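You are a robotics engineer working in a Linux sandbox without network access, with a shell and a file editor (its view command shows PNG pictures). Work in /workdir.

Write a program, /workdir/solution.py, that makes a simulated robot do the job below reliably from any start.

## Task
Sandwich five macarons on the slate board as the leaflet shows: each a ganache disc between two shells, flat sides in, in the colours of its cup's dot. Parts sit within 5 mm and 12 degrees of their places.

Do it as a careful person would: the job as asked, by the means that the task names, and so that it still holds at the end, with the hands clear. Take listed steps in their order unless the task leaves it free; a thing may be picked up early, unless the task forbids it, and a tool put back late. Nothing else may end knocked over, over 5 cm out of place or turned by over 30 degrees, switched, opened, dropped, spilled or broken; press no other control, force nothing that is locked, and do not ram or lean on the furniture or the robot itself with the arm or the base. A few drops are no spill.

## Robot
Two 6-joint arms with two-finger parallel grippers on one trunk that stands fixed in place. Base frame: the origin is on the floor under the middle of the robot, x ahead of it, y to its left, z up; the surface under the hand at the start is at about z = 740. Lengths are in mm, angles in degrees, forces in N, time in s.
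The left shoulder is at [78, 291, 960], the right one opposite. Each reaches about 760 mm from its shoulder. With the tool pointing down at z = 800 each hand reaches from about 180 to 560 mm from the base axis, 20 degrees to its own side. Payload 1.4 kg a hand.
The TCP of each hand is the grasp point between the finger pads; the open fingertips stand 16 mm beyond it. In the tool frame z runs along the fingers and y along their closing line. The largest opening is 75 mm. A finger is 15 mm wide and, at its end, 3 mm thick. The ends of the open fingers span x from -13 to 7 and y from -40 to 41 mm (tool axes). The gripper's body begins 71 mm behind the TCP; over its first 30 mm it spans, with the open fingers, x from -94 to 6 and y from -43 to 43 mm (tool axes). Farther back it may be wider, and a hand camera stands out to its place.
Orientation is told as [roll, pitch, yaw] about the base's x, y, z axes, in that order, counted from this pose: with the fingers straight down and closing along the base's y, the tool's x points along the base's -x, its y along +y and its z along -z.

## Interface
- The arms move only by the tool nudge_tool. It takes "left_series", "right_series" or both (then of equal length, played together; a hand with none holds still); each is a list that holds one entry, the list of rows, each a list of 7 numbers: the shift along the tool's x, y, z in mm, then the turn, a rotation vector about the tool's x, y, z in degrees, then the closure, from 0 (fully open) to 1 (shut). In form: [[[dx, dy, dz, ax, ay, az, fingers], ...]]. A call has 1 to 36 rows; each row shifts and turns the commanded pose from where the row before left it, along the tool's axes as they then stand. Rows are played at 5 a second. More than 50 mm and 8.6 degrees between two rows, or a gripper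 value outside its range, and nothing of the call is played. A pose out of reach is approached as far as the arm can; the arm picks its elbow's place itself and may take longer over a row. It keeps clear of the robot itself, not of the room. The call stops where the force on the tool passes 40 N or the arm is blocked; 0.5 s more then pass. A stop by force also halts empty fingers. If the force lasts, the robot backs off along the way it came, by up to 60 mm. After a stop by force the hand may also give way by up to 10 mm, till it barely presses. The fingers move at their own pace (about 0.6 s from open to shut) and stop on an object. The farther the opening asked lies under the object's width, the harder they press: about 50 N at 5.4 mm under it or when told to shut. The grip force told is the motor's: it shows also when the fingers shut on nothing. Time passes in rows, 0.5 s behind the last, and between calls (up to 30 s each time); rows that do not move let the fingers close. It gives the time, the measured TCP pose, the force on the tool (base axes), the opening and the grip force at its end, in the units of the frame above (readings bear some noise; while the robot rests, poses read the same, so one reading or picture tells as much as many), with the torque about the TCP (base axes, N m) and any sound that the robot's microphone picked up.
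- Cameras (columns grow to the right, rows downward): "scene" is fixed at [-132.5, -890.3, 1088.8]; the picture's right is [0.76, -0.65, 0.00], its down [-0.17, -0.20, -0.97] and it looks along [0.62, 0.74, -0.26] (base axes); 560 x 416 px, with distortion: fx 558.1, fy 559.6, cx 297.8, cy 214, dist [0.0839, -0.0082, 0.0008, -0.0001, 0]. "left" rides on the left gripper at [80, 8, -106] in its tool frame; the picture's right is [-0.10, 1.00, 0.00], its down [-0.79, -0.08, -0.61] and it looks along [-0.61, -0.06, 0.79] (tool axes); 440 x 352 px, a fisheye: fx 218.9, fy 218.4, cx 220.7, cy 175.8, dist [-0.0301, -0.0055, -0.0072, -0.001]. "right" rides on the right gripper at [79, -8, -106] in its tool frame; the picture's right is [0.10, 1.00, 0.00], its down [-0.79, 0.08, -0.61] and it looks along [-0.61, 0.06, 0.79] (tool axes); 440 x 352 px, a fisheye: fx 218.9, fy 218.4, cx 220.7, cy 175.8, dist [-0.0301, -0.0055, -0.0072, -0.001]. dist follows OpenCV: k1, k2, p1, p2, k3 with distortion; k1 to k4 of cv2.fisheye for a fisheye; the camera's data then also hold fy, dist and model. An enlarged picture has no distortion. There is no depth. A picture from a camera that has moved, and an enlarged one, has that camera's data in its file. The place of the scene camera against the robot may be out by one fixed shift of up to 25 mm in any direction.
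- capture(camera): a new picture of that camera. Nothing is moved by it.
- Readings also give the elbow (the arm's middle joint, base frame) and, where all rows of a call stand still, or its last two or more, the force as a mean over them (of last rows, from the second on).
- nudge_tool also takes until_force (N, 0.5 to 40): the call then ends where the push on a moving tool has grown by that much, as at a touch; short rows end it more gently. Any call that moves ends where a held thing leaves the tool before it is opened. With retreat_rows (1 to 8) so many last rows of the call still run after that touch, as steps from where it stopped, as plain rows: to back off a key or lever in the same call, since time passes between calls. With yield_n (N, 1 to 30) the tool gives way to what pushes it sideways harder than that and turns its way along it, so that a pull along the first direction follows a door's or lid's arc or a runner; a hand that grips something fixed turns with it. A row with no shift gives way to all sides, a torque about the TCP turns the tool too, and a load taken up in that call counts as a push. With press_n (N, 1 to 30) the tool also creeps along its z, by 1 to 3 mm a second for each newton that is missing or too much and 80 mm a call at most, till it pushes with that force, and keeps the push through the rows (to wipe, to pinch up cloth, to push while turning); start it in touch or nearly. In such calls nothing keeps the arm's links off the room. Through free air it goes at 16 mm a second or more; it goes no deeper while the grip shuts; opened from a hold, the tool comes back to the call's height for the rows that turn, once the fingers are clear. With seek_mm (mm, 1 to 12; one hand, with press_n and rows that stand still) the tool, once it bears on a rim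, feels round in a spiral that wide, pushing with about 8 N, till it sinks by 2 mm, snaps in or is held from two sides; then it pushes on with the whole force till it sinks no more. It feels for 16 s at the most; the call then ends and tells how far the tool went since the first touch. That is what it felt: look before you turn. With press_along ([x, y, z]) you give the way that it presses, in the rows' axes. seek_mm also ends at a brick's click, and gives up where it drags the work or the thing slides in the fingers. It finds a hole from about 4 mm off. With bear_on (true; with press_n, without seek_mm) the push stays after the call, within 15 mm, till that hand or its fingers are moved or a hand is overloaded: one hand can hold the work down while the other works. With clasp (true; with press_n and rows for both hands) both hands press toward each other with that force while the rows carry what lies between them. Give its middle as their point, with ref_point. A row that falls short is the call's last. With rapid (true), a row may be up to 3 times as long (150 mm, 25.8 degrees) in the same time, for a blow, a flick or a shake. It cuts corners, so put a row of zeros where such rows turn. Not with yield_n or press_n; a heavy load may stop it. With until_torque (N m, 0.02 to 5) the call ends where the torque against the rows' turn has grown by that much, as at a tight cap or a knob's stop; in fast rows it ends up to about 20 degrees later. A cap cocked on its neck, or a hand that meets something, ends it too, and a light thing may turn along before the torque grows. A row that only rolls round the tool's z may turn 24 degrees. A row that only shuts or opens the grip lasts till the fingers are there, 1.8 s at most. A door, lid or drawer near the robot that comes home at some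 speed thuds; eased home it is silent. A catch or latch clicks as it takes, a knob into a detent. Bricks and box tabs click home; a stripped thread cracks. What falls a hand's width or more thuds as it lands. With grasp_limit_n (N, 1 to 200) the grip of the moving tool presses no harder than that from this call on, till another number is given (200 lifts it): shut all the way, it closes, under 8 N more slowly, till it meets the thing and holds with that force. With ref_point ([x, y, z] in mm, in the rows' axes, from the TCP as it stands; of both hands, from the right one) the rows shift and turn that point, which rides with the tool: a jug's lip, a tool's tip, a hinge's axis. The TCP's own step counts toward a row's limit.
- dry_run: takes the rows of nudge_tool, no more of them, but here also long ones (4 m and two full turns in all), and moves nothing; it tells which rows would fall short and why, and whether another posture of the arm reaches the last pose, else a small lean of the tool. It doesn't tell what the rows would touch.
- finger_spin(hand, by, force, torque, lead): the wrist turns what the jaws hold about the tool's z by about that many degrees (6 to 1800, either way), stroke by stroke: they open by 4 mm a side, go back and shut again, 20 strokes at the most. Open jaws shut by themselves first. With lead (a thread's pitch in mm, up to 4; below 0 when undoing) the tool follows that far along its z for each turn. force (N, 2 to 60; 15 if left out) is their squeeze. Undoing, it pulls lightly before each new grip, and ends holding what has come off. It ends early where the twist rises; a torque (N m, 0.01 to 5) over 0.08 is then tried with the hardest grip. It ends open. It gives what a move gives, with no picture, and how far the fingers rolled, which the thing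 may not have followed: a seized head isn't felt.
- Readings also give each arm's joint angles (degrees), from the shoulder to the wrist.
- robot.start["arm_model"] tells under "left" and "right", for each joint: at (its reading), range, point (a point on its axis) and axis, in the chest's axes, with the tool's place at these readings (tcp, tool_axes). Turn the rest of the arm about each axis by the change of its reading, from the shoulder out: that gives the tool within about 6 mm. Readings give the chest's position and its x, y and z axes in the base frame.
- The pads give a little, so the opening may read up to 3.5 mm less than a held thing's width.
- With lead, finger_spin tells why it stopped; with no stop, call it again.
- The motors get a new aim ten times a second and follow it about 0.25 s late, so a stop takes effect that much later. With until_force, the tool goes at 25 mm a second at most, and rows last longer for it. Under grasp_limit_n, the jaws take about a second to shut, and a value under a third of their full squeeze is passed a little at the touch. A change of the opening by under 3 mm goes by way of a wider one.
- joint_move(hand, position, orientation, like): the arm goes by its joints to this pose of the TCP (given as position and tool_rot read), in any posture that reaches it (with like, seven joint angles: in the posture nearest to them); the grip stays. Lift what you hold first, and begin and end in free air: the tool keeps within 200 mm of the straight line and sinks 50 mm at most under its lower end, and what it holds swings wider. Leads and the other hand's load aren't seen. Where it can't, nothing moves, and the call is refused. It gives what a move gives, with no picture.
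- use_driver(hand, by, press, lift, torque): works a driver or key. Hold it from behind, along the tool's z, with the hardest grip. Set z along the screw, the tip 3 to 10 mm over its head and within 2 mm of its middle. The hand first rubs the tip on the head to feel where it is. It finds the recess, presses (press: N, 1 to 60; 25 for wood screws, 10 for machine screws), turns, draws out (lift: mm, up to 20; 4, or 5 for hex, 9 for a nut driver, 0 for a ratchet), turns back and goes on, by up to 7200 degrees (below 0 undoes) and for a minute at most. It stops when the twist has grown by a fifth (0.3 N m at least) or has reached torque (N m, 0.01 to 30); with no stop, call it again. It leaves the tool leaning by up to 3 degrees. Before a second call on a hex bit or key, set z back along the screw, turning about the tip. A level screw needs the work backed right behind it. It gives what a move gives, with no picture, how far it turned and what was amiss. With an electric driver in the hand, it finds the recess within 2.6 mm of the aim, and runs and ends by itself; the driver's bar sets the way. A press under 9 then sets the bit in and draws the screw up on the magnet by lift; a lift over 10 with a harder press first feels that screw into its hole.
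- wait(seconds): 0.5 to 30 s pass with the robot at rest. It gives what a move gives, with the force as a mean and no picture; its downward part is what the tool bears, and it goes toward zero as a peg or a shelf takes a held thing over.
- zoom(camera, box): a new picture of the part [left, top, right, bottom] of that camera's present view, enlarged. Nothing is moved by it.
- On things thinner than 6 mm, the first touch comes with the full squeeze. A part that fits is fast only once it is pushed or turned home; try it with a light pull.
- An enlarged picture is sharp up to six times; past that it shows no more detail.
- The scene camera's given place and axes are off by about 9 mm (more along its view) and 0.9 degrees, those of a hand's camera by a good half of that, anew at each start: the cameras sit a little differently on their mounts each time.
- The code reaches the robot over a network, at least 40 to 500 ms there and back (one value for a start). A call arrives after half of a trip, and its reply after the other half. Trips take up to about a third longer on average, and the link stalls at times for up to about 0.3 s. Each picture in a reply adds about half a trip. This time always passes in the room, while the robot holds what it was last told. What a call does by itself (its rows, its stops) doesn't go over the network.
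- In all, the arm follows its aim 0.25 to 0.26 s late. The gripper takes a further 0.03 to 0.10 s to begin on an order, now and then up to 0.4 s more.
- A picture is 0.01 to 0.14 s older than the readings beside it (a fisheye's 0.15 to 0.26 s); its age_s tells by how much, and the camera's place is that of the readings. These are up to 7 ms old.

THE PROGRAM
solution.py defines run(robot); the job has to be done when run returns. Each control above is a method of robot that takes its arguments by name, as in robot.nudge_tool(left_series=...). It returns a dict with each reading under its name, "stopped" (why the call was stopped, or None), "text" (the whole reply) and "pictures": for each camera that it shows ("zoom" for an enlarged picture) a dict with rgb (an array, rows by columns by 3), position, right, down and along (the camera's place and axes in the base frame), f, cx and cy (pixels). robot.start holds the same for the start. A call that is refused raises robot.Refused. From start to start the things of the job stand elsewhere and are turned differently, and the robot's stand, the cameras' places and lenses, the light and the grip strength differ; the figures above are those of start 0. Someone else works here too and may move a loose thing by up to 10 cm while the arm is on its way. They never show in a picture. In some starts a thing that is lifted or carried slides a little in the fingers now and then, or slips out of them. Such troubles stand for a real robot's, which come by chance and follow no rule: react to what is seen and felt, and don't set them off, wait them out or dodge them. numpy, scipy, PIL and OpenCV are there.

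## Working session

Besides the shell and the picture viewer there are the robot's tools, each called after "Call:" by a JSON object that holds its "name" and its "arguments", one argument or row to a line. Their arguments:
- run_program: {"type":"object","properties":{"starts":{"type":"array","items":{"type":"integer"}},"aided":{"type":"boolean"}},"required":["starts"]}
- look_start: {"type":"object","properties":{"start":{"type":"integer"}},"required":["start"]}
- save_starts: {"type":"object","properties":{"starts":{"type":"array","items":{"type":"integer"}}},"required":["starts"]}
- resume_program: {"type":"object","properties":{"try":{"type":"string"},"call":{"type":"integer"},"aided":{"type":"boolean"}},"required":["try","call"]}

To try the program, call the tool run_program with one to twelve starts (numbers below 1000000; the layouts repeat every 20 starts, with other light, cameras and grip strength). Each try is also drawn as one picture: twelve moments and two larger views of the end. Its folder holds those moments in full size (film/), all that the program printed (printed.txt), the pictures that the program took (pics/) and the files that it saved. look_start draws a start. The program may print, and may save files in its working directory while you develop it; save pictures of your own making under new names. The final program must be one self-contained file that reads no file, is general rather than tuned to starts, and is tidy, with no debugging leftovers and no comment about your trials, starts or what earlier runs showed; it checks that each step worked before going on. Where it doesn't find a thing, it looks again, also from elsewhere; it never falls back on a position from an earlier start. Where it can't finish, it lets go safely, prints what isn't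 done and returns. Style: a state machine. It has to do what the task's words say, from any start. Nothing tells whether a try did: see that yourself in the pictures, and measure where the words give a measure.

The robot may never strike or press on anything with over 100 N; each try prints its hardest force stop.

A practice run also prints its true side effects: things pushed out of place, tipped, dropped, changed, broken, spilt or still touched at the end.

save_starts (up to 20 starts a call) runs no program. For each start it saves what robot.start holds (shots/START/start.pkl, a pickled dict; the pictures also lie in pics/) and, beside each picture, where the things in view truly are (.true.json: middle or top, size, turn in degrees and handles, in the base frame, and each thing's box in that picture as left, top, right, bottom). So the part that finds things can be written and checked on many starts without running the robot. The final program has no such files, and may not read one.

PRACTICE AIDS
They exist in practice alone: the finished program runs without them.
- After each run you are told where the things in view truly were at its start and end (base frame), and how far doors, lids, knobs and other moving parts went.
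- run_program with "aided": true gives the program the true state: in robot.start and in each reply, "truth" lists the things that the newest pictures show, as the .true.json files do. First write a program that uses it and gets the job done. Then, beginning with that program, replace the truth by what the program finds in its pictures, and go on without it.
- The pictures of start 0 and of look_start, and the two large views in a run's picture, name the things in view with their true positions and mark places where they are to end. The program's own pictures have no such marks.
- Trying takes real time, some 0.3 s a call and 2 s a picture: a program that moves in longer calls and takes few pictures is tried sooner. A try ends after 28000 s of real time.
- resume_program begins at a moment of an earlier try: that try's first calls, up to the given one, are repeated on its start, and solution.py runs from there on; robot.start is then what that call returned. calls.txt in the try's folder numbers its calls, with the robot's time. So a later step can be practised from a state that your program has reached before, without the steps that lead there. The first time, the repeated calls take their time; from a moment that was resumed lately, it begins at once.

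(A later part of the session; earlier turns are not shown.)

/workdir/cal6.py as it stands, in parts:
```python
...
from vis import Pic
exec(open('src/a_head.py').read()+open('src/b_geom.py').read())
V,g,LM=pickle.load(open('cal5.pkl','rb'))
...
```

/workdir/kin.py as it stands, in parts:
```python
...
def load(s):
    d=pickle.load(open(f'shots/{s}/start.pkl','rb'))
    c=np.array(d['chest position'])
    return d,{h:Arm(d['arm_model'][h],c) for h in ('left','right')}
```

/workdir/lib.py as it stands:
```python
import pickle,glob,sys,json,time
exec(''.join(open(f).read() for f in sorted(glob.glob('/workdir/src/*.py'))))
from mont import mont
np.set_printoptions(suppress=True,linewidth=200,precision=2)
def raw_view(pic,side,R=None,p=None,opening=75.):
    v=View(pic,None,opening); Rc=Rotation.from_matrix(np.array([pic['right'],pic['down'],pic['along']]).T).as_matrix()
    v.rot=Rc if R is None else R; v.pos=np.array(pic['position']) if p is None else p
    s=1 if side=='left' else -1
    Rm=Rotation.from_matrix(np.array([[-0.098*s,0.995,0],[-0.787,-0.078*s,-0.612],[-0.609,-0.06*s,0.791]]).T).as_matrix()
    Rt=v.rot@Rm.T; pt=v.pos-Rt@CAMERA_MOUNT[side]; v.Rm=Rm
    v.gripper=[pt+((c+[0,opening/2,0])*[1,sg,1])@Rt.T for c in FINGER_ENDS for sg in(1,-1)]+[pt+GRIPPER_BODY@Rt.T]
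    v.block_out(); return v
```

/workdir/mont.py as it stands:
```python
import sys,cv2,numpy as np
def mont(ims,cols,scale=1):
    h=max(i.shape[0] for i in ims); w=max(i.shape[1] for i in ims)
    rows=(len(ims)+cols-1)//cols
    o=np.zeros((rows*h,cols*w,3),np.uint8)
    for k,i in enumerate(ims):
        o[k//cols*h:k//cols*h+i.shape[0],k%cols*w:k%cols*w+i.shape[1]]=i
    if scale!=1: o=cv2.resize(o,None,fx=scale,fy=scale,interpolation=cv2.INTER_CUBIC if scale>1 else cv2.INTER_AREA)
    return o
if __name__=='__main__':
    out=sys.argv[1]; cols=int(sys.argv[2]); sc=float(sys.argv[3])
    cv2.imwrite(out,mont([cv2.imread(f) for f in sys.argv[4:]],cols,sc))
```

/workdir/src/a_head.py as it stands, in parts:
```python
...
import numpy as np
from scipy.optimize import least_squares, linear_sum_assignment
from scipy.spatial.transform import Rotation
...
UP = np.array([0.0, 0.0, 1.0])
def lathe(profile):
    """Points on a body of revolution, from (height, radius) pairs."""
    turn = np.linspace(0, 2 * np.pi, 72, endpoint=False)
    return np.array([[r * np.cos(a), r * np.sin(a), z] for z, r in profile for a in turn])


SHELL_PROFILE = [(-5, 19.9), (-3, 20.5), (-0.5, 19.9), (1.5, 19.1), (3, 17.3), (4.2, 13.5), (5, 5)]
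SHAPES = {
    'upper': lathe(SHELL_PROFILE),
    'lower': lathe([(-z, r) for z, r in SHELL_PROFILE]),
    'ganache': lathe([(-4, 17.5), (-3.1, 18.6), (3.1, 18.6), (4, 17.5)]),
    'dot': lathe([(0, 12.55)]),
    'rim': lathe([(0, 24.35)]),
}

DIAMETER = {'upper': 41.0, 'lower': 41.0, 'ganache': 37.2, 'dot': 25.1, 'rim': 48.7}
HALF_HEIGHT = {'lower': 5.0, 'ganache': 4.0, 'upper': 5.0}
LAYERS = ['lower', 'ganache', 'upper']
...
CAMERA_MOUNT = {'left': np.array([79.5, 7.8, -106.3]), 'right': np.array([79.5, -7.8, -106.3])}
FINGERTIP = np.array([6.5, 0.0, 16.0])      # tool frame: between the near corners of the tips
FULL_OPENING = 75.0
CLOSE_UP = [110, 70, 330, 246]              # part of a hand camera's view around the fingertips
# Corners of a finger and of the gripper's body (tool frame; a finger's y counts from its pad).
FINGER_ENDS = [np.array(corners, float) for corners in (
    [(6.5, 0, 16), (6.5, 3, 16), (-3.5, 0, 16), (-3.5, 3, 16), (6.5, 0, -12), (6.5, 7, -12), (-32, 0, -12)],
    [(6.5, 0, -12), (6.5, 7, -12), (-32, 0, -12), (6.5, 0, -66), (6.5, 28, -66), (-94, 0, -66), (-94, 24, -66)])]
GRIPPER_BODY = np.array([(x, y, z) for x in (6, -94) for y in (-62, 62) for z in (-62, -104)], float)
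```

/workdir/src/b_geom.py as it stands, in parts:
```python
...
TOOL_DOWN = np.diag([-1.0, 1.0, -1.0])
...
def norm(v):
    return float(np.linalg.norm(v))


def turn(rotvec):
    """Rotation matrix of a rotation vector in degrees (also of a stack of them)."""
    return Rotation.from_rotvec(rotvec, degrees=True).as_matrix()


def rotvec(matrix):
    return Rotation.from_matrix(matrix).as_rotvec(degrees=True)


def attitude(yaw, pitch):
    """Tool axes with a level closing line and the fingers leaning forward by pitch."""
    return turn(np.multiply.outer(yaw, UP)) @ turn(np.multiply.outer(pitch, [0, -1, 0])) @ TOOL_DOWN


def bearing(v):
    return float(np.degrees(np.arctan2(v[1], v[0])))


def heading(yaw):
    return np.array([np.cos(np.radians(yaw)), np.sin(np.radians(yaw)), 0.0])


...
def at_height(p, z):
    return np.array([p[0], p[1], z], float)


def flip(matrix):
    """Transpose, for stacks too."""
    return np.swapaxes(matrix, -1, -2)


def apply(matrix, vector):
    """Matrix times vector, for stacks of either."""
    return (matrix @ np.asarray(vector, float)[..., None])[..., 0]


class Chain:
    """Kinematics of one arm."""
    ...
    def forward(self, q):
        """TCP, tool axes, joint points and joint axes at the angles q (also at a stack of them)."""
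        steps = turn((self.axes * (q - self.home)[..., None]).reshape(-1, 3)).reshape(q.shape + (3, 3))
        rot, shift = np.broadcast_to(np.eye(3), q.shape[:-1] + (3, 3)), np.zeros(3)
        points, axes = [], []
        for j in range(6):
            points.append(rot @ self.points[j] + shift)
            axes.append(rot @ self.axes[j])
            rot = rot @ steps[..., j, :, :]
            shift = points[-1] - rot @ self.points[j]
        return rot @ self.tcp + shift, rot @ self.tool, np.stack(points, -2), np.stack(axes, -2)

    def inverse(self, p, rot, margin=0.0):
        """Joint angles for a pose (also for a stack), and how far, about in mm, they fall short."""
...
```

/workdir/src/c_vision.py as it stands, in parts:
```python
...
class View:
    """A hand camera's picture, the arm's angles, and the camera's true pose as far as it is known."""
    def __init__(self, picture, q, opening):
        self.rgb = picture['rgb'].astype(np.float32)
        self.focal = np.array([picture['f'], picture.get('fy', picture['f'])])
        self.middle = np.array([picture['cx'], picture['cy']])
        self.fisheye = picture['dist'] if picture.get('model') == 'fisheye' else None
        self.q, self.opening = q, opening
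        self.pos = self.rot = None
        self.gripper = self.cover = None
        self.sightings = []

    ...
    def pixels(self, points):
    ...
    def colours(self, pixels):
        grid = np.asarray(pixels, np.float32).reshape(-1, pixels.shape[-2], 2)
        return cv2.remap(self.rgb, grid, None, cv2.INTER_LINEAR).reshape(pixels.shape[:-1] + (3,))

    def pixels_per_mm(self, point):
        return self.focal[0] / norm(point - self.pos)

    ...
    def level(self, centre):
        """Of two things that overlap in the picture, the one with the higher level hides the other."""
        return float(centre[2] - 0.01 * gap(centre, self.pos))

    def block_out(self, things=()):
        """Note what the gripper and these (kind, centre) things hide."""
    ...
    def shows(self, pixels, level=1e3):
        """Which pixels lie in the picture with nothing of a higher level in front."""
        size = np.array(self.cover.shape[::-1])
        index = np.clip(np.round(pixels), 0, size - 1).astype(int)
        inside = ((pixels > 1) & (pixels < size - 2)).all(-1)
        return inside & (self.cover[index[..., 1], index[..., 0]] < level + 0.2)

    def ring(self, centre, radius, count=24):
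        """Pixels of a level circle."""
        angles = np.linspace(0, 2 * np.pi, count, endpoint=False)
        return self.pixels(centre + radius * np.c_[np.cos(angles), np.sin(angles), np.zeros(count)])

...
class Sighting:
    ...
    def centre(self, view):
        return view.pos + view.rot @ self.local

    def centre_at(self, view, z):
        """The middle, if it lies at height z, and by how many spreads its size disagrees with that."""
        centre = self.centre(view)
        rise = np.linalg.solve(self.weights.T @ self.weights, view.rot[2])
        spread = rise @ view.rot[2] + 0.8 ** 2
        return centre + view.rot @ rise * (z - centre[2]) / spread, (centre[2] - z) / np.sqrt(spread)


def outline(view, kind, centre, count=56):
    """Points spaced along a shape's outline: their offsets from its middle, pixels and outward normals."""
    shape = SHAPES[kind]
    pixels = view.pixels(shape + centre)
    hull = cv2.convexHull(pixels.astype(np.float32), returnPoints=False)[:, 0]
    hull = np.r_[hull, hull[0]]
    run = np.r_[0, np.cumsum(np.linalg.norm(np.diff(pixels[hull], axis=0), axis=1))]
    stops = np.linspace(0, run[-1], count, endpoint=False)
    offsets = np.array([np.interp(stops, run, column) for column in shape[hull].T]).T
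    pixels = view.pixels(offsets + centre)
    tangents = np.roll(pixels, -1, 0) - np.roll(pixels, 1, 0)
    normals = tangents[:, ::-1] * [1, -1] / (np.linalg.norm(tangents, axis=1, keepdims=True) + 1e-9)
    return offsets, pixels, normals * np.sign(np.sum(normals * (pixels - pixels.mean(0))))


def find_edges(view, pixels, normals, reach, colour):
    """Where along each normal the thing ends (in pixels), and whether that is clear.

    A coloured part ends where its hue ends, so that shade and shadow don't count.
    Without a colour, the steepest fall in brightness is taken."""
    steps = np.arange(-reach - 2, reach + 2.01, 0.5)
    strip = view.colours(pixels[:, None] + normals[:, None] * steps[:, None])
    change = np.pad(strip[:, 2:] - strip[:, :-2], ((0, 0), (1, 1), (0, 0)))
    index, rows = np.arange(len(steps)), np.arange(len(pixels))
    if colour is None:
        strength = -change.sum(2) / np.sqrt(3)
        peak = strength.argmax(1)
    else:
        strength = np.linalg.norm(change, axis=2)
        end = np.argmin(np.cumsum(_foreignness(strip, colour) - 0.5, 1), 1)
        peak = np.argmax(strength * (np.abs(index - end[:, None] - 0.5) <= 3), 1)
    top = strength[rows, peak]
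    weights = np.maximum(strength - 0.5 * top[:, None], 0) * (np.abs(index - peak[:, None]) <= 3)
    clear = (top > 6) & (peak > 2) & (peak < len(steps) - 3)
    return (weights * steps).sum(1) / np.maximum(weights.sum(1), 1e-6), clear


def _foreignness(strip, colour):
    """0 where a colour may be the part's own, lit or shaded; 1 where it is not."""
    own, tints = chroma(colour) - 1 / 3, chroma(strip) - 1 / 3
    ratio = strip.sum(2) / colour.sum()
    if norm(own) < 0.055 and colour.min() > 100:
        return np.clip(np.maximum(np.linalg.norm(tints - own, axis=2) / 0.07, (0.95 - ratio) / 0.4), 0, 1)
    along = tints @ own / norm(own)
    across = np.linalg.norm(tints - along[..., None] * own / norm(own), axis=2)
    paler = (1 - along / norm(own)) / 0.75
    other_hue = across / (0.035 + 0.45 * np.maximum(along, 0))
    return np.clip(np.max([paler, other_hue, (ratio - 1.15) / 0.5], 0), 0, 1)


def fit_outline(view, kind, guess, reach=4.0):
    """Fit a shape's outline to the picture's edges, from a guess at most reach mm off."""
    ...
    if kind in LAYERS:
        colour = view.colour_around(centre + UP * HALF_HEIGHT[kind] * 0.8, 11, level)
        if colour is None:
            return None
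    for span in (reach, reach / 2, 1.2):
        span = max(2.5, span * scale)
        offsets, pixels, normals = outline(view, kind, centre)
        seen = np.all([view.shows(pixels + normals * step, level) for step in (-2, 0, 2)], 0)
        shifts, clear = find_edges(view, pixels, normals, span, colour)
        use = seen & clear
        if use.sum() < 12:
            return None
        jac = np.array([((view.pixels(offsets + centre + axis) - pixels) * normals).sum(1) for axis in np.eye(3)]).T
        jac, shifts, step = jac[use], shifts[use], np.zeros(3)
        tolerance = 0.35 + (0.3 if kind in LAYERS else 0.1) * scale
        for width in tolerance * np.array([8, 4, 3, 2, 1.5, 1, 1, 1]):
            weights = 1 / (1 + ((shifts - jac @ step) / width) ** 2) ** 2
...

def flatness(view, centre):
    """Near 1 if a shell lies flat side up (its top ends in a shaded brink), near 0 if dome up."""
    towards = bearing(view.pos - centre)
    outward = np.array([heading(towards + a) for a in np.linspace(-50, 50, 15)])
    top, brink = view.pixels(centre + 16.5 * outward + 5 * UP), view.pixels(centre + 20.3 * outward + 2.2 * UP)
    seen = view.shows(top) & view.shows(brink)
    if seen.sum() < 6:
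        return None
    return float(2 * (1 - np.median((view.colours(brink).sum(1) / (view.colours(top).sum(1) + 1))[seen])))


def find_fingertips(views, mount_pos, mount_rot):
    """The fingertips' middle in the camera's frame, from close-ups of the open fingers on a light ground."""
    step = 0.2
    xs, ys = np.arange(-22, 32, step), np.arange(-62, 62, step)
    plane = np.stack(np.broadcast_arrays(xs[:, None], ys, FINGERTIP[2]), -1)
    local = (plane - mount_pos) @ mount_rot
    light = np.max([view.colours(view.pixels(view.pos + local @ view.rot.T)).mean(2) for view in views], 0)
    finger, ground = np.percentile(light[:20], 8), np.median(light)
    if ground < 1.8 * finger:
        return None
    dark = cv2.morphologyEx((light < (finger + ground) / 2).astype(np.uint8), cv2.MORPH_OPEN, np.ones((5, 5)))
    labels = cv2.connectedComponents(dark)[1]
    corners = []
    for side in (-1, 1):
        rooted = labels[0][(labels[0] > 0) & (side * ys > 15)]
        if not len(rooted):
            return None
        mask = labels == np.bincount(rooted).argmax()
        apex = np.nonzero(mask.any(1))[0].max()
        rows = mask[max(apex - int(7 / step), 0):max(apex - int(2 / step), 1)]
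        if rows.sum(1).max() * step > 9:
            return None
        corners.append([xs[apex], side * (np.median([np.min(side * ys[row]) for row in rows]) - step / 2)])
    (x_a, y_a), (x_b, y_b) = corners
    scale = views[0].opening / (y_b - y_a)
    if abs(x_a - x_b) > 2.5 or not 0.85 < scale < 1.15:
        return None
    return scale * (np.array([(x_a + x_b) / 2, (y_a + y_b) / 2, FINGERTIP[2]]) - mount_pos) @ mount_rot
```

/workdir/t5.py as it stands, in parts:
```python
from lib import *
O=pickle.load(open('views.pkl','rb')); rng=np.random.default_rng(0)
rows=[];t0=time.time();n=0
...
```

View /workdir/v/a.png

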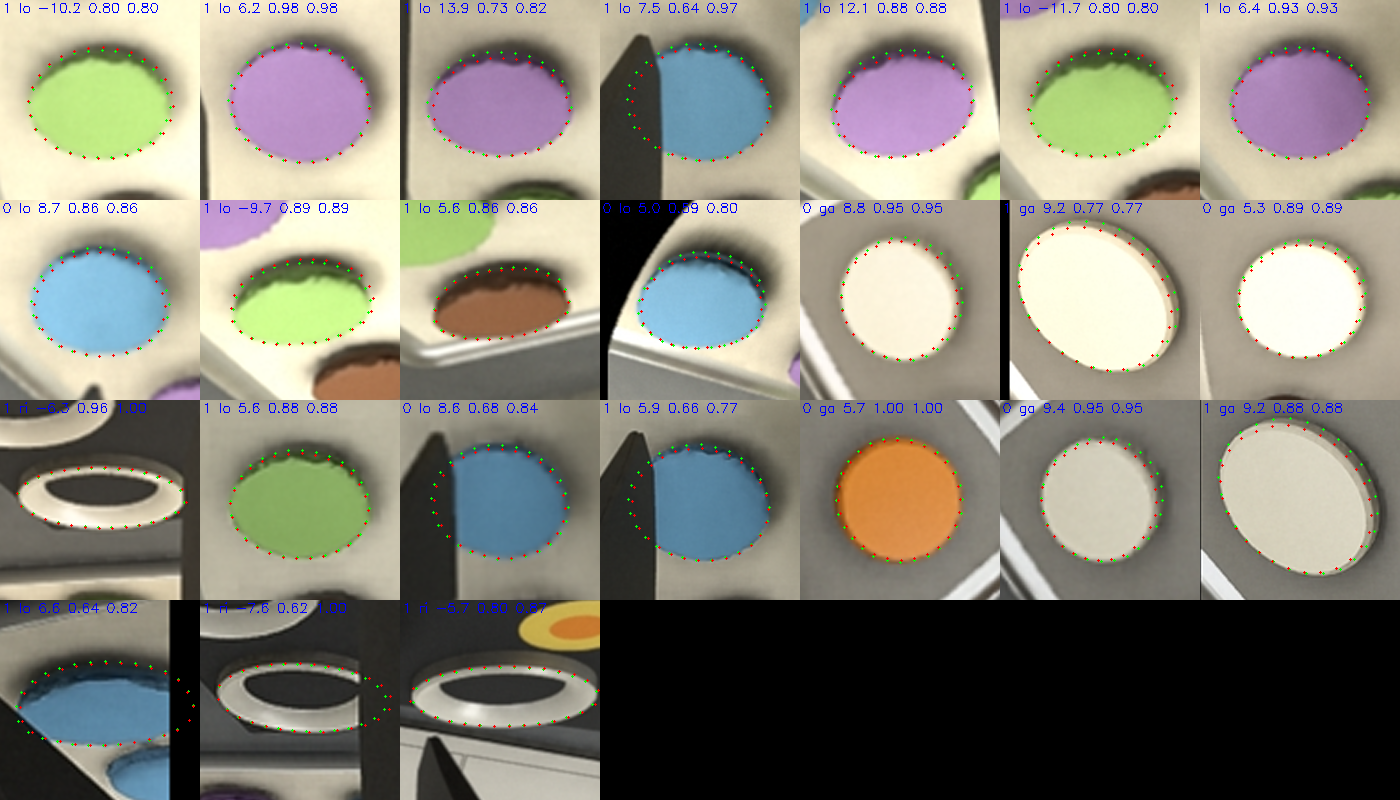

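```bash
cd /workdir && python3 - <<'EOF'
import re
s=open('src/a_head.py').read()
s=s.replace("""    'rim': lathe([(0, 24.35)]),
}
""","""    'rim': lathe([(0, 24.35)]),
}
# A lower shell's underside is lost in its own shadow, so only its lit top is fitted.
FACES = {**SHAPES, 'lower': lathe([(4.3, 20.15)])}
""")
open('src/a_head.py','w').write(s)
s=open('src/c_vision.py').read()
s=s.replace("self.middle = np.array([picture['cx'], picture['cy']])","self.middle = np.array([picture['cx'], picture['cy']]) - 0.5")
s=s.replace("    shape = SHAPES[kind]\n","    shape = FACES[kind]\n")
s=s.replace("def find_edges(view, pixels, normals, reach, colour):","def find_edges(view, pixels, normals, reach, colour, darkest):")
s=s.replace("_foreignness(strip, colour) - 0.5","_foreignness(strip, colour, darkest) - 0.5")
s=s.replace("def _foreignness(strip, colour):","def _foreignness(strip, colour, darkest):")
s=s.replace("(0.95 - ratio) / 0.4), 0, 1)","(0.95 - ratio) / 0.4), 0, 1)")
s=s.replace("[paler, other_hue, (ratio - 1.15) / 0.5]","[paler, other_hue, (ratio - 1.15) / 0.5, 0.5 + (darkest - ratio) / 0.4]")
s=s.replace("find_edges(view, pixels, normals, span, colour)","find_edges(view, pixels, normals, span, colour, 0.68 if kind == 'lower' else 0.0)")
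open('src/c_vision.py','w').write(s)
EOF
python3 t5.py | grep -v "rim\|dot"
cat > t7.py <<'EOF'
from lib import *
O=pickle.load(open('views.pkl','rb'))
P={}
for o in O:
    for k in (0,1):
        v=raw_view(o['pics'][k],o['h'],o['R'],o['p']); v.block_out([(kd,c) for kd,c,nm in o['T'] if kd in LAYERS])
        for kd,c,nm in o['T']:
            if kd not in('lower','upper') or v.pixels_per_mm(c)<.8 or not v.shows(v.ring(c,24),v.level(c)).all(): continue
            el=np.degrees(np.arcsin((v.pos-c)[2]/norm(v.pos-c)))
            outward=np.array([heading(bearing(v.pos-c)+a) for a in np.linspace(-50,50,15)]); r=np.arange(0,34,.5)
            C=v.colours(v.pixels(c+r[:,None,None]*outward+4.3*UP)).sum(2); C=np.median(C,1); P.setdefault((int(el//15),kd),[]).append(C/C[10:20].mean())
ims=[]
for e in range(1,6):
    im=np.full((300,340,3),255,np.uint8)
    for x in range(0,34,5): cv2.line(im,(x*10,0),(x*10,300),(220,220,220))
    for kd,col in(('upper',(255,0,0)),('lower',(0,0,255))):
        for C in P.get((e,kd),[]): cv2.polylines(im,[np.c_[r*10,300-C*200].astype(np.int32)],False,col)
    cv2.putText(im,str(e*15),(5,20),0,.6,(0,0,0)); ims.append(im)
cv2.imwrite('v/a.png',mont(ims,3))
EOF
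python3 t7.py
```

```text
0.004691642464943303
0 lower   0 83 43 along -9.0±6.7 lat 1.13/3.8 xy 2.12/6.0 w 2.2/6.5 flat [-2.   -0.22  0.64  0.78  0.84]
0 lower   0.7 62 57 along -4.5±3.3 lat 0.48/1.3 xy 0.70/2.3 w 1.6/2.9 flat [0.12 0.26 0.72 0.98 1.19]
0 lower   1.1 36 36 along -2.7±2.4 lat 0.27/0.8 xy 0.70/2.7 w 1.7/2.8 flat [0.24 0.52 0.9  1.23 1.34]
0 lower   1.7 5 5 along -3.7±0.6 lat 0.45/0.7 xy 1.43/1.7 w 2.7/3.3 flat [1.2  1.2  1.25 1.47 1.49]
0 upper   0 87 76 along 0.9±9.8 lat 1.31/2.6 xy 3.21/17.6 w 2.4/3.6 flat [0.1  0.19 0.28 0.39 0.48]
0 upper   0.7 33 32 along -0.7±1.9 lat 0.27/1.1 xy 0.37/2.1 w 0.8/2.6 flat [0.13 0.2  0.32 0.39 0.44]
0 upper   1.1 29 29 along -0.6±0.9 lat 0.29/0.7 xy 0.33/1.8 w 0.9/2.3 flat [0.03 0.2  0.36 0.45 0.49]
0 upper   1.7 12 12 along 0.0±0.7 lat 0.50/1.1 xy 0.62/1.1 w 1.9/2.9 flat [0.21 0.22 0.23 0.27 0.28]
0 ganache 0 48 25 along 9.9±8.0 lat 1.38/4.8 xy 1.37/13.5 w 2.0/6.7 flat 
0 ganache 0.7 30 28 along 1.8±5.1 lat 0.38/1.8 xy 0.42/2.3 w 1.1/4.1 flat 
0 ganache 1.1 36 36 along 1.1±2.3 lat 0.34/1.1 xy 0.39/1.4 w 1.2/3.9 flat 
1 lower   0.7 19 17 along -14.4±4.3 lat 0.91/1.4 xy 0.96/2.7 w 2.9/3.3 flat [0.71 0.8  1.15 1.36 1.37]
1 lower   1.1 45 41 along -6.3±3.0 lat 0.56/2.0 xy 0.62/1.5 w 2.5/3.9 flat [0.4  0.54 1.07 1.19 1.36]
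1 lower   1.7 41 32 along -3.6±2.1 lat 0.39/1.0 xy 0.61/2.7 w 2.2/4.4 flat [0.46 0.69 0.99 1.19 1.29]
1 upper   0 3 3 along 3.4±5.4 lat 1.24/1.7 xy 3.95/6.4 w 2.7/3.4 flat [0.1  0.11 0.14 0.15 0.15]
1 upper   0.7 9 8 along -0.3±3.4 lat 0.88/1.2 xy 1.20/3.9 w 2.5/3.0 flat [0.1  0.13 0.25 0.31 0.34]
1 upper   1.1 25 22 along -1.9±2.3 lat 0.60/1.1 xy 0.71/2.4 w 2.1/2.5 flat [0.11 0.21 0.3  0.44 0.49]
1 upper   1.7 35 35 along -1.1±1.0 lat 0.38/0.9 xy 0.33/1.4 w 1.7/2.6 flat [0.08 0.2  0.35 0.48 0.62]
1 ganache 1.1 27 27 along -0.1±1.9 lat 0.62/0.9 xy 0.68/1.0 w 2.1/3.2 flat 
1 ganache 1.7 34 29 along 0.0±2.7 lat 0.44/1.0 xy 0.44/1.6 w 1.8/4.9 flat 
blue shell 54 51 along -2.2±2.8
brown shell 23 22 along -6.2±4.5
caramel ganache disc 15 15 along 0.1±1.0
chocolate ganache disc 21 18 along -0.6±1.2
green shell 49 45 along -4.3±3.7
mango ganache disc 19 19 along 1.5±2.2
purple shell 59 55 along -3.1±2.4
raspberry ganache disc 24 24 along 0.6±0.7
vanilla ganache disc 18 16 along 3.2±4.2
yellow shell 43 39 along -1.4±1.0
```

View /workdir/v/a.png

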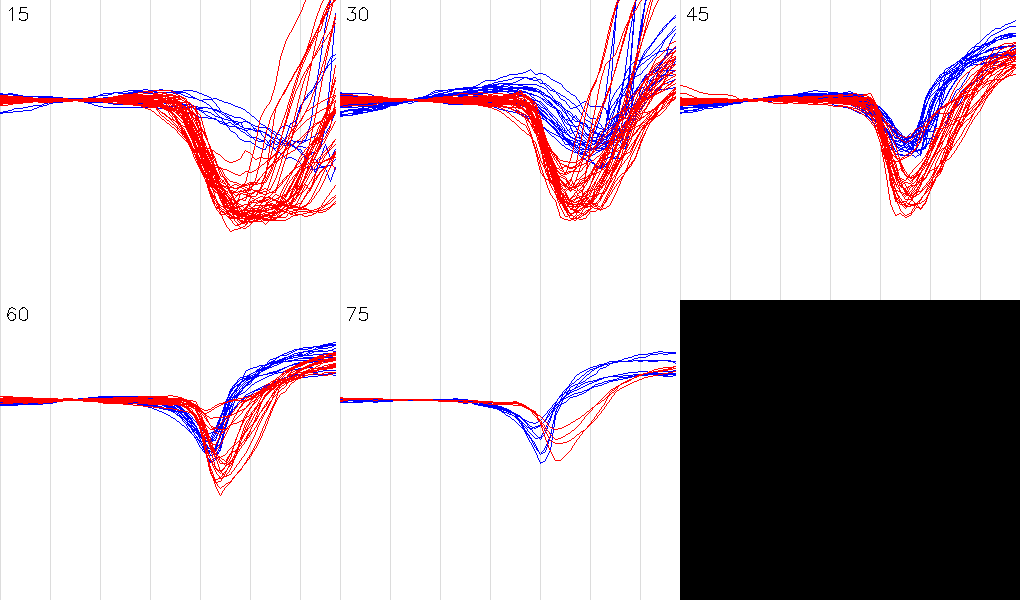

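```bash
cd /workdir && python3 - <<'EOF'
s=open('src/c_vision.py').read()
a=s.index('def flatness'); b=s.index('def find_fingertips')
s=s[:a]+'''def flatness(view, centre):
    """Above 0 if a shell lies flat side up (its top ends in a dark brink), below 0 if dome up.

    0 where the view is too steep or too coarse to tell."""
    towards = view.pos - centre
    outward = np.array([heading(bearing(towards) + a) for a in np.linspace(-50, 50, 15)])
    pixels = view.pixels(centre + 4.3 * UP + np.array([8, 12, 21.5, 22.5, 23.5])[:, None, None] * outward)
    seen = view.shows(pixels, view.level(centre)).all(0)
    if seen.sum() < 6 or towards[2] > 0.85 * norm(towards) or view.pixels_per_mm(centre) < 0.65:
        return 0.0
    light = np.median(view.colours(pixels).sum(2)[:, seen], 1)
    return float(np.clip((0.7 - light[2:].min() / light[:2].mean()) / 0.15, -1, 1))


'''+s[b:]
open('src/c_vision.py','w').write(s)
EOF
cat > t8.py <<'EOF'
from lib import *
O=pickle.load(open('views.pkl','rb'))
VV=[]
for o in O:
    for k in (0,1):
        v=raw_view(o['pics'][k],o['h'],o['R'],o['p']); v.middle+=.5; v.block_out([(kd,c) for kd,c,nm in o['T'] if kd in LAYERS]); VV.append((v,o,k))
def ev(kind,sel=lambda n:True):
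    rng=np.random.default_rng(0);R=[]
    for v,o,k in VV:
        for kd,c,nm in o['T']:
            if kd!=kind or not sel(nm) or v.pixels_per_mm(c)<.7 or not v.shows(v.pixels(c),v.level(c)): continue
            s=fit_outline(v,kd,c+np.r_[rng.normal(0,1.5,2),0])
            if s is None or s.share<.55 or s.agreement<.7: continue
            e=s.centre(v)-c; d=norm(c-v.pos); sight=(c-v.pos)/d; cc=s.centre_at(v,c[2])[0]
            R.append((k,v.pixels_per_mm(c),100*e@sight/d,np.degrees(np.arcsin(-sight[2])),(cc-c)@heading(bearing(sight)),flatness(v,cc)))
    return np.array(R)
def rep(R):
    return ' | '.join('%d: %.1f±%.1f f%.1f'%(len(B),np.median(B[:,2]),B[:,2].std(),np.median(B[:,4])) for k in(0,1) for lo,hi in((0,35),(35,55),(55,90)) for B in [R[(R[:,0]==k)&(R[:,3]>lo)&(R[:,3]<=hi)]] if len(B)>1)
for prof in ([(5,19.9),(3.3,20.5)],[(5,20.2),(3.5,20.5)],[(5,19.6),(3,20.5)],[(5,20.0),(2.8,20.4)]):
    FACES['lower']=lathe(prof); R=ev('lower'); print(prof,rep(R))
print(np.percentile(R[R[:,5]!=0,5],[0,5,10,50]))
R=ev('upper'); print('upper',rep(R)); print(np.percentile(R[R[:,5]!=0,5],[100,95,90,50]))
print('gan',rep(ev('ganache',lambda n:'van' not in n))); print('van',rep(ev('ganache',lambda n:'van' in n)))
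print('dot',rep(ev('dot'))); print('rim',rep(ev('rim')))
EOF
python3 t8.py
```

```text
[(5, 19.9), (3.3, 20.5)] 37: 2.5±2.6 f0.9 | 36: 1.0±1.5 f-0.2 | 24: 0.8±0.9 f-0.0 | 38: 0.8±0.9 f0.9 | 33: 0.2±0.5 f0.2 | 20: 0.3±0.2 f0.1
[(5, 20.2), (3.5, 20.5)] 37: 3.1±2.4 f0.7 | 36: 1.4±1.4 f-0.4 | 24: 1.1±0.9 f-0.2 | 38: 1.1±0.7 f0.5 | 34: 0.5±0.5 f-0.0 | 20: 0.6±0.2 f-0.1
[(5, 19.6), (3, 20.5)] 38: 2.6±3.0 f1.3 | 36: 0.7±1.6 f0.1 | 24: 0.4±0.9 f0.1 | 37: 0.9±1.3 f1.3 | 33: 0.0±0.6 f0.5 | 21: 0.1±0.3 f0.2
[(5, 20.0), (2.8, 20.4)] 36: 4.8±3.3 f1.4 | 36: 1.6±1.8 f0.1 | 24: 0.7±0.9 f-0.1 | 38: 2.5±1.6 f2.1 | 33: 0.9±0.7 f0.4 | 20: 0.2±0.2 f0.0
[-0.78 -0.56 -0.31  0.86]
upper 15: 0.8±0.7 f0.1 | 26: -0.2±0.6 f-0.6 | 32: -0.5±0.5 f-0.4 | 18: -0.2±1.1 f0.2 | 28: -0.7±0.8 f0.0 | 20: -0.9±0.4 f0.0
[ 0.19 -0.15 -0.26 -0.59]
gan 3: 0.8±0.4 f-0.3 | 15: 0.9±1.9 f-0.2 | 34: 0.6±1.1 f-0.3 | 15: 0.2±0.3 f0.1 | 32: -0.0±0.9 f0.1
van 12: 1.5±1.8 f0.2 | 8: 0.8±2.4 f0.2
dot 26: -1.6±1.8 f-0.8 | 69: -0.6±0.7 f-0.5 | 42: -0.3±0.6 f-0.4 | 7: -0.5±1.1 f-0.3 | 37: -0.2±0.6 f-0.0 | 39: 0.1±0.3 f-0.0
rim 42: -1.8±2.3 f-1.3 | 91: -0.6±0.7 f-0.8 | 10: -0.0±0.6 f-0.1 | 9: -2.3±1.0 f-1.2 | 81: -0.1±0.4 f-0.1 | 7: 0.2±0.3 f-0.0
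```

```bash
cd /workdir && python3 -c "import scipy,numpy,cv2,sys;print(scipy.__version__,numpy.__version__,cv2.__version__,sys.version)" && python3 - <<'EOF'
s=open('src/a_head.py').read()
s=s.replace("lathe([(4.3, 20.15)])","lathe([(5, 19.85), (3.3, 20.45)])")
s=s.replace("[(-5, 19.9), (-3, 20.5), (-0.5, 19.9), (1.5, 19.1), (3, 17.3), (4.2, 13.5), (5, 5)]","[(-5, 20.0), (-3, 20.65), (-0.5, 20.05), (1.5, 19.2), (3, 17.4), (4.2, 13.5), (5, 5)]")
s=s.replace("from scipy.optimize import least_squares, linear_sum_assignment","from scipy.optimize import linear_sum_assignment")
open('src/a_head.py','w').write(s)
s=open('src/b_geom.py').read()
s=s.replace("""    return Rotation.from_rotvec(rotvec, degrees=True).as_matrix()
""","""    flat = Rotation.from_rotvec(np.reshape(rotvec, (-1, 3)), degrees=True).as_matrix()
    return flat.reshape(np.shape(rotvec) + (3,))
""")
s=s.replace("""    return Rotation.from_matrix(matrix).as_rotvec(degrees=True)
""","""    return Rotation.from_matrix(matrix.reshape(-1, 3, 3)).as_rotvec(degrees=True).reshape(matrix.shape[:-1])
""")
s=s.replace("steps = turn((self.axes * (q - self.home)[..., None]).reshape(-1, 3)).reshape(q.shape + (3, 3))","steps = turn(self.axes * (q - self.home)[..., None])")
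s=s.replace("""    return np.array([np.cos(np.radians(yaw)), np.sin(np.radians(yaw)), 0.0])
""","""    angle = np.radians(yaw)
    return np.stack([np.cos(angle), np.sin(angle), np.zeros_like(angle)], -1)
""")
open('src/b_geom.py','w').write(s)
EOF
cat > src/d_calib.py <<'EOF'


# --------------------------------------------------------------- calibration

@dataclass(eq=False)
class Mark:
    """A thing's place for as long as it lies still; it ties the pictures of that time together."""
    centre: np.ndarray
    yaw: float = 0.0
    anchor: np.ndarray = None       # its place as the leading hand sees it


class Calibration:
    """What one arm's readings truly mean, learnt from the pictures of its camera.

    The flaws are: joint offsets, the sag of three joints under load, shift and lean of the
    arm's base, turn and shift of the camera's mount.  Each picture also has a small drift."""

    USUAL = np.r_[np.zeros(6), 0.06, 0.08, 0.5, np.zeros(11)]
    SPREAD = np.r_[[3.5] * 6, 0.05, 0.06, 0.3, [8] * 3, [1.2] * 2, [0.6] * 3, [5] * 3]
    DRIFT = np.r_[[0.15] * 3, [0.5] * 3]
    RECENT = 10

    def __init__(self, chain, mount_pos, mount_rot, leads):
        self.chain, self.mount_pos, self.mount_rot, self.leads = chain, mount_pos, mount_rot, leads
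        self.flaws, self.drift = self.USUAL.copy(), np.zeros(6)
        self.survey, self.recent = [], []
        self.fingertips = None

    def _loads(self, q):
        """Gravity's torque on shoulder, elbow and wrist, in N m."""
        tcp, rot, points, axes = self.chain.forward(q)
        shoulder, elbow, wrist, knuckle = np.moveaxis(points, -2, 0)[1:5]
        masses = [(1.5, (shoulder + elbow) / 2), (1.0, (elbow + wrist) / 2), (0.4, knuckle),
                  (0.9, tcp + rot @ [-44, 0, -110])]
        return np.stack([sum(np.sum(np.cross(place - points[..., j, :], -0.00981 * mass * UP) * axes[..., j, :], -1)
                             for mass, place in masses[j - 1:]) for j in (1, 2, 3)], -1)

    def _tool(self, q, flaws, drift):
        sag = (flaws[..., 6:9] * self._loads(q)) @ np.eye(6)[1:4]
        tcp, rot = self.chain.forward(q + flaws[..., :6] + sag)[:2]
        lean = turn(flaws[..., 12:14] @ np.eye(3)[:2])
        tcp = self.chain.shoulder + apply(lean, tcp - self.chain.shoulder) + flaws[..., 9:12]
        return tcp + drift[..., 3:], turn(drift[..., :3]) @ lean @ rot

    def _mount(self, flaws):
        return self.mount_pos + flaws[..., 17:20], self.mount_rot @ turn(flaws[..., 14:17])

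    def fingertip_pose(self, q):
        """Where the fingertips truly are at these readings, and the true tool axes."""
        tcp, rot = self._tool(q, self.flaws, self.drift)
        return tcp + rot @ FINGERTIP, rot

    def readings_for(self, tip, rot):
        """The TCP and tool axes that are read when the fingertips truly have this pose."""
        read_pos, read_rot = tip - rot @ FINGERTIP, rot
        for _ in range(3):
            q = self.chain.inverse(read_pos, read_rot)[0]
            reached_pos, reached_rot = self.chain.forward(q)[:2]
            true_tip, true_rot = self.fingertip_pose(q)
            read_rot = rot @ flip(true_rot) @ reached_rot
            read_pos = reached_pos + (tip - rot @ FINGERTIP) - (true_tip - true_rot @ FINGERTIP)
        return read_pos, read_rot

    def place(self, view):
        """Give a view its true pose and the shape of the gripper in it."""
        tcp, rot = self._tool(view.q, self.flaws, view.drift)
        mount_pos, mount_rot = self._mount(self.flaws)
        view.pos, view.rot = tcp + rot @ mount_pos, rot @ mount_rot
        fingers = [(corners + [0, view.opening / 2, 0]) * [1, side, 1] for corners in FINGER_ENDS for side in (1, -1)]
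        view.gripper = [tcp + corners @ rot.T for corners in fingers + [GRIPPER_BODY]]

    def learn(self, view):
        """Add a picture taken at work; from now on its drift counts."""
        if view.sightings:
            self.recent = self.recent[1 - self.RECENT:] + [view]
            self.solve((6, 3, 3))
        self.drift = view.drift

    def solve(self, tolerances=(30, 15, 8, 5, 3, 3)):
        """Fit flaws, drifts and marks to all sightings; those many spreads off count little."""
        views = self.survey + self.recent
        owners = np.array([i for i, view in enumerate(views) for _ in view.sightings], int)
        sightings = [sighting for view in views for sighting in view.sightings]
        if not sightings:
            return
        marks = list(dict.fromkeys(sighting.mark for sighting in sightings))
        targets = np.array([marks.index(sighting.mark) for sighting in sightings])
        anchored = [i for i, mark in enumerate(marks) if mark.anchor is not None and not self.leads]
        anchors = np.reshape([marks[i].anchor for i in anchored], (-1, 3))
        spots, measured, weights = (np.array([getattr(sighting, name) for sighting in sightings])
                                    for name in ('spot', 'local', 'weights'))
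        q = np.array([view.q for view in views])
        places = np.ravel([[*mark.centre[:2], mark.yaw] for mark in marks])
        usual = np.r_[self.USUAL, np.zeros(6 * len(views)), places]
        spread = np.r_[self.SPREAD, np.tile(self.DRIFT, len(views)), np.full(len(places), 200.0)]

        def unpack(values):
            flaws, drifts, poses = np.split(values, [20, 20 + 6 * len(views)], 1)
            return flaws[:, None], drifts.reshape(len(values), -1, 6), poses.reshape(len(values), -1, 3)

        def misses(values):
            flaws, drifts, poses = unpack(values)
            tcp, rot = self._tool(q, flaws, drifts)
            mount_pos, mount_rot = self._mount(flaws)
            camera_pos, camera_rot = tcp + apply(rot, mount_pos), rot @ mount_rot
            points = (poses * [1, 1, 0])[:, targets] + apply(turn(poses[..., 2:] * UP)[:, targets], spots)
            local = apply(flip(camera_rot)[:, owners], points - camera_pos[:, owners])
            found = [apply(weights, local - measured), (poses[:, anchored] - anchors) / [2, 2, 0.7]]
            if self.fingertips is not None:
                found.append((apply(flip(mount_rot), FINGERTIP - mount_pos) - self.fingertips) / 0.2)
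            return np.concatenate(found, 1)

        values = np.r_[self.flaws, np.ravel([view.drift for view in views]), places]
        flaws, drifts, poses = unpack(robust_fit(misses, values, usual, spread, tolerances)[None])
        self.flaws = flaws[0, 0]
        for view, drift in zip(views, drifts[0]):
            view.drift = drift
            self.place(view)
        for mark, pose in zip(marks, poses[0]):
            mark.centre, mark.yaw = at_height(pose, 0), pose[2]
            if self.leads:
                mark.anchor = pose


def robust_fit(misses, values, usual, spread, tolerances):
    """Gauss-Newton with a prior.  misses maps a stack of values to a stack of rows of three."""
    probes = np.vstack([np.zeros(len(values)), 1e-4 * np.diag(spread)])
    for tolerance in tolerances:
        rows = misses(values + probes)
        rows = rows / np.sqrt(1 + np.sum(rows[0] ** 2, -1, keepdims=True) / tolerance ** 2)
        jac = (rows[1:] - rows[0]).reshape(len(values), -1) / 1e-4
        slope = jac @ rows[0].ravel() + (values - usual) / spread
        values = values - spread * np.linalg.solve(jac @ jac.T + np.eye(len(values)), slope)
    return values
EOF
cat > src/e_hand.py <<'EOF'


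# --------------------------------------------------------------------- hands

@dataclass
class Stance:
    """Where the fingertips are, which way the hand faces and how far its fingers lean forward."""
    tip: np.ndarray
    yaw: float
    pitch: float

    @property
    def rot(self):
        return attitude(self.yaw, self.pitch)

    def at(self, z):
        return Stance(at_height(self.tip, z), self.yaw, self.pitch)


def stance_of(x, y, z, yaw, pitch):
    return Stance(np.array([x, y, z], float), yaw, pitch)


def camera_axes(picture):
    return Rotation.from_matrix(np.array([picture['right'], picture['down'], picture['along']]).T).as_matrix()


class Hand:
    """One arm with its gripper and its camera."""

    def __init__(self, robot, side):
        self.robot, self.side = robot, side
        self.chain = Chain(robot.start['arm_model'][side], np.array(robot.start['chest position']))
        self.closure = 0.0
        self._note(robot.start)
        picture = robot.start['pictures'][side]
        self.camera_bias = picture['position'] - (self.read_pos + self.read_rot @ CAMERA_MOUNT[side])
        self.model = Calibration(self.chain, CAMERA_MOUNT[side], self.read_rot.T @ camera_axes(picture),
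                                 leads=side == 'right')

    def _note(self, reply):
        self.read_pos = np.array(reply[f'{self.side}_position'], float)
        self.read_rot = Rotation.from_euler('xyz', reply[f'{self.side}_tool_rot'], degrees=True).as_matrix() @ TOOL_DOWN
        self.opening = reply[f'{self.side}_grip_width']

    def angles(self):
        return self.chain.inverse(self.read_pos, self.read_rot)[0]

    def pose(self):
        """The true place of the fingertips and the true tool axes."""
        return self.model.fingertip_pose(self.angles())

    def stance(self):
        tip, rot = self.pose()
        yaw = bearing(np.cross(rot[:, 1], UP))
        return Stance(tip, yaw, float(np.degrees(np.arctan2(rot[:, 2] @ heading(yaw), -rot[2, 2]))))

    def _play(self, rows, **options):
        """Play rows; False if they were stopped or fell short."""
        for first in range(0, len(rows), 36):
            series = [[[*map(float, row), self.closure] for row in rows[first:first + 36]]]
            reply = self.robot.nudge_tool(**{f'{self.side}_series': series}, **options)
            self._note(reply)
            dbg(' move', self.side[0], len(rows), options, 't', reply['clock'], 'F', reply[f'{self.side}_wrist_force'], 'w', self.opening, reply[f'{self.side}_grasp_force'], reply['stopped'] or '', [k for k in reply if 'reach' in k] or '')  #dbg
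            if reply['stopped'] or any('out of reach' in key for key in reply):
                return False
        return True

    def move(self, stances, pace=1.0, rest=1, **options):
        """Go through these stances on straight lines, easing in and out at each."""
        rows, pos, rot = [], self.read_pos, self.read_rot
        for stance in stances:
            goal_pos, goal_rot = self.model.readings_for(stance.tip, stance.rot)
            shift, twist = rot.T @ (goal_pos - pos), rotvec(rot.T @ goal_rot)
            count = int(np.ceil(1.5 * max(norm(shift) / 48, norm(twist) / 8.4, 0.01) / pace))
            share = np.linspace(0, 1, count + 1)
            share = share ** 2 * (3 - 2 * share)
            rows += [np.r_[turn(twist * a).T @ shift, twist] * (b - a) for a, b in zip(share, share[1:])]
            pos, rot = goal_pos, goal_rot
        done = self._play(rows + [np.zeros(6)] * rest, **options)
        dbg('   to', stance.tip, round(stance.yaw), round(stance.pitch), 'miss', self.pose()[0] - stance.tip, rotvec(self.pose()[1] @ stance.rot.T))  #dbg
        return done

    def settle(self, stance, within=1.0):
        """Make up for what the soft joints fell short of a stance; False if they stay far off."""
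        for _ in range(3):
            if norm(self.pose()[0] - stance.tip) < within:
                break
            self.move([stance])
        return norm(self.pose()[0] - stance.tip) < within + 2

    def set_opening(self, width):
        """The fingers go to this width with the next move."""
        self.closure = float(np.clip(1 - width / FULL_OPENING, 0, 1))

    def grip(self, width):
        self.set_opening(width)
        self._play([np.zeros(6)] * 2, grasp_limit_n=GRIP_FORCE)

    def look(self, close_up=False):
        if close_up:
            picture = self.robot.zoom(camera=self.side, box=CLOSE_UP)['pictures']['zoom']
        else:
            picture = self.robot.capture(camera=self.side)['pictures'][self.side]
        self.read_rot = camera_axes(picture) @ self.model.mount_rot.T
        self.read_pos = picture['position'] - self.camera_bias - self.read_rot @ self.model.mount_pos
        view = View(picture, self.angles(), self.opening)
        self.model.place(view)
        view.block_out()
        return view
EOF
python3 - <<'EOF'
s=open('/workdir/src/c_vision.py').read()
s=s.replace("        self.pos = self.rot = None\n","        self.drift = np.zeros(6)\n        self.pos = self.rot = None\n")
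open('/workdir/src/c_vision.py','w').write(s)
s=open('/workdir/src/a_head.py').read()
s=s.replace("FULL_OPENING = 75.0\n","FULL_OPENING = 75.3\nGRIP_FORCE = 10\n")
open('/workdir/src/a_head.py','w').write(s)
EOF
cat > harness.py <<'EOF'


# ---- development harness
import pickle as _pickle, time as _time, traceback as _tb
np.set_printoptions(suppress=True, linewidth=200, precision=1)
_LOG = open('log.txt', 'w'); _REC = []
def dbg(*a):
    print(*a, file=_LOG); _LOG.flush()
class Recorder:
    def __init__(s, robot):
        s.robot, s.start, s.Refused = robot, robot.start, robot.Refused
        s.f = open('rec.pkl', 'wb'); _pickle.dump(('start', {}, robot.start), s.f); s.n = 0
    def __getattr__(s, name):
        def call(**kw):
            r = getattr(s.robot, name)(**kw); s.n += 1
            _pickle.dump((name, kw, r), s.f); s.f.flush()
            if r.get('pictures'):
                dbg(' pic', s.n, name, kw.get('camera'))
                TRUTH[:] = r.get('truth') or []
            return r
        return call
TRUTH = []
_run = run
def run(robot):
    t0 = _time.time(); c0 = _time.process_time()
    try:
        _run(Recorder(robot))
    except Exception:
        dbg(_tb.format_exc()); print(_tb.format_exc()[-600:])
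    dbg('real', _time.time() - t0, 'cpu', _time.process_time() - c0, 'ended', _time.ctime())
EOF
cat > build.py <<'EOF'
import glob,sys
src=''.join(open(f).read() for f in sorted(glob.glob('/workdir/src/*.py')))
if len(sys.argv)>1 and sys.argv[1]=='final':
    src=''.join(l for l in src.splitlines(True) if not l.rstrip().endswith('#dbg'))
else:
    src+=''.join(open(f).read() for f in sys.argv[1:])+open('/workdir/harness.py').read()
compile(src,'solution.py','exec'); open('/workdir/solution.py','w').write(src); print(len(src.splitlines()),'lines')
EOF
cat >> lib.py <<'EOF'
def dbg(*a):
    if VERBOSE: print(*a)
VERBOSE=False
TRUTH=[]
def records(run):
    f=open(f'/workdir/runs/{run}/rec.pkl','rb'); o=[]
    while True:
        try: o.append(pickle.load(f))
        except EOFError: return o
class Stub:
    class Refused(Exception): pass
    def __init__(s,start): s.start=start
def start_of(n): return pickle.load(open(f'/workdir/shots/{n}/start.pkl','rb'))
EOF
cat > t9.py <<'EOF'
from lib import *
r=Stub(start_of(0))
S={'right':[(340,-420,950,-15,55),(290,-470,880,-25,15),(300,-340,860,-40,30),(270,-240,890,5,10),(300,-200,860,25,30),(300,-60,870,50,25),(300,-90,880,-10,5),(265,-443,965,-35,0)],
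'left':[(340,270,950,-5,55),(290,200,880,-10,15),(300,330,860,-40,30),(300,120,860,10,30),(280,-10,880,-55,20),(300,20,890,-25,5),(203,505,965,55,0)]}
for side in S:
    h=Hand(r,side); print(h.chain.limits.T, h.chain.points)
    for s in S[side]:
        st=stance_of(*s); t=time.time(); p,R=h.model.readings_for(st.tip,st.rot); q,e=h.chain.inverse(p,R,5)
        print(s,q,e.round(2),h.model.fingertip_pose(q)[0]-st.tip,'cam',p+R@[88,0,-117],round(time.time()-t,3))
EOF
python3 t9.py
```

```text
1.16.1 2.3.5 4.12.0 3.13.15 (main, Aug  5 2026, 12:25:43) [GCC 15.3.0]
[[-148.  -88.    2.  -88.    2. -118.]
 [ 173.  118.  175.   88.  178.  118.]] [[  59.9 -299.9  919. ]
 [  77.6 -309.2  959.9]
 [  98.  -319.8 1222.9]
 [ 320.1 -436.3 1196.2]
 [ 354.6 -454.4 1121.9]
 [ 319.2 -436.2 1086.9]]
(340, -420, 950, -15, 55) [-28.5  -32.65 145.74  11.5   78.98  -7.84] 0.0 [ 0. -0.  0.] cam [ 192.89 -381.48  962.21] 0.01
(290, -470, 880, -25, 15) [-36.41   2.03 120.25  42.06  87.07 -11.03] 0.0 [ 0. -0. -0.] cam [ 189.18 -423.45  988.74] 0.008
(300, -340, 860, -40, 30) [ -2.7  -17.25 144.28  27.38 107.64  33.41] 0.0 [ 0. -0. -0.] cam [ 198.08 -252.03  935.77] 0.011
(270, -240, 890, 5, 10) [ 15.08  -8.66 127.9   50.12  91.74   9.93] 0.0 [-0. -0. -0.] cam [ 168.74 -248.55 1007.7 ] 0.01
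(300, -200, 860, 25, 30) [ 22.05 -16.21 144.35  20.89  88.53  -2.55] 0.0 [ 0.  0. -0.] cam [ 178.83 -256.69  935.57] 0.011
(300, -60, 870, 50, 25) [ 44.47   5.13 121.01  27.85  87.67  -5.02] 0.0 [ 0.  0. -0.] cam [ 218.51 -157.57  957.92] 0.014
(300, -90, 880, -10, 5) [ 36.66  16.25 103.54  55.87  93.64  46.55] 0.0 [-0. -0. -0.] cam [ 209.66  -73.12 1007.88] 0.012
(265, -443, 965, -35, 0) [-34.92   5.84  97.46  75.92  90.     0.08] 0.0 [-0.  0. -0.] cam [ 198.4  -396.37 1099.43] 0.008
[[-148.  -88.    2.  -88.    2. -118.]
 [ 173.  118.  175.   88.  178.  118.]] [[  59.9  300.1  919. ]
 [  78.   291.5  959.9]
 [ 102.5  280.  1222.5]
 [ 329.6  172.9 1246.4]
 [ 365.7  155.9 1172.6]
 [ 330.2  172.9 1137.1]]
(340, 270, 950, -5, 55) [  6.97 -40.25 148.77  15.37  91.6    1.12] 0.0 [ 0. -0.  0.] cam [188.47 283.13 962.12] 0.011
(290, 200, 880, -10, 15) [ 23.42  -5.62 127.72  42.41  93.44  12.97] 0.0 [ 0. -0. -0.] cam [180.56 218.79 988.43] 0.009
(300, 330, 860, -40, 30) [-16.51 -13.31 140.71  34.1   65.35 -52.64] 0.01 [-0.  0. -0.] cam [197.71 418.92 936.07] 0.01
(300, 120, 860, 10, 30) [ 44.24  -0.37 129.5   31.28 113.93  50.25] 0.0 [ 0. -0. -0.] cam [167.11  94.14 936.54] 0.008
(280, -10, 880, -55, 20) [ 54.62  16.94 102.99  38.92  89.86  -0.37] 0.0 [ 0. -0.  0.] cam [211.38  88.03 979.57] 0.009
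(300, 20, 890, -25, 5) [47.36 27.97 84.54 61.84 91.89 22.28] 0.0 [-0.  0. -0.] cam [ 216.59   58.47 1018.33] 0.009
(203, 505, 965, 55, 0) [-55.06   5.81  97.5   75.92  89.99  -0.07] 0.0 [-0. -0. -0.] cam [ 156.37  438.4  1099.43] 0.011
```

```bash
cd /workdir && cat > exp1.py <<'EOF'

S={'right':[(340,-420,950,-15,55),(290,-470,880,-25,15),(300,-340,860,-40,30),(270,-240,890,5,10),(300,-200,860,25,30),(300,-60,870,50,25),(300,-90,880,-10,5)],
'left':[(340,270,950,-5,55),(290,200,880,-10,15),(300,330,860,-40,30),(300,120,860,10,30),(280,-10,880,-55,20),(300,20,890,-25,5)]}
PARK={'right':stance_of(265,-443,965,-35,0),'left':stance_of(203,505,965,55,0)}
def run(robot):
    H={s:Hand(robot,s) for s in S}
    H['left'].move([PARK['left']],rest=0)
    for side in S:
        h=H[side]
        for s in S[side]:
            h.move([stance_of(*s)],rest=2); h.look()
            if s[4]>=30: h.look(True)
        h.move([PARK[side]],rest=0)
EOF
python3 build.py exp1.py
```

```text
764 lines
```

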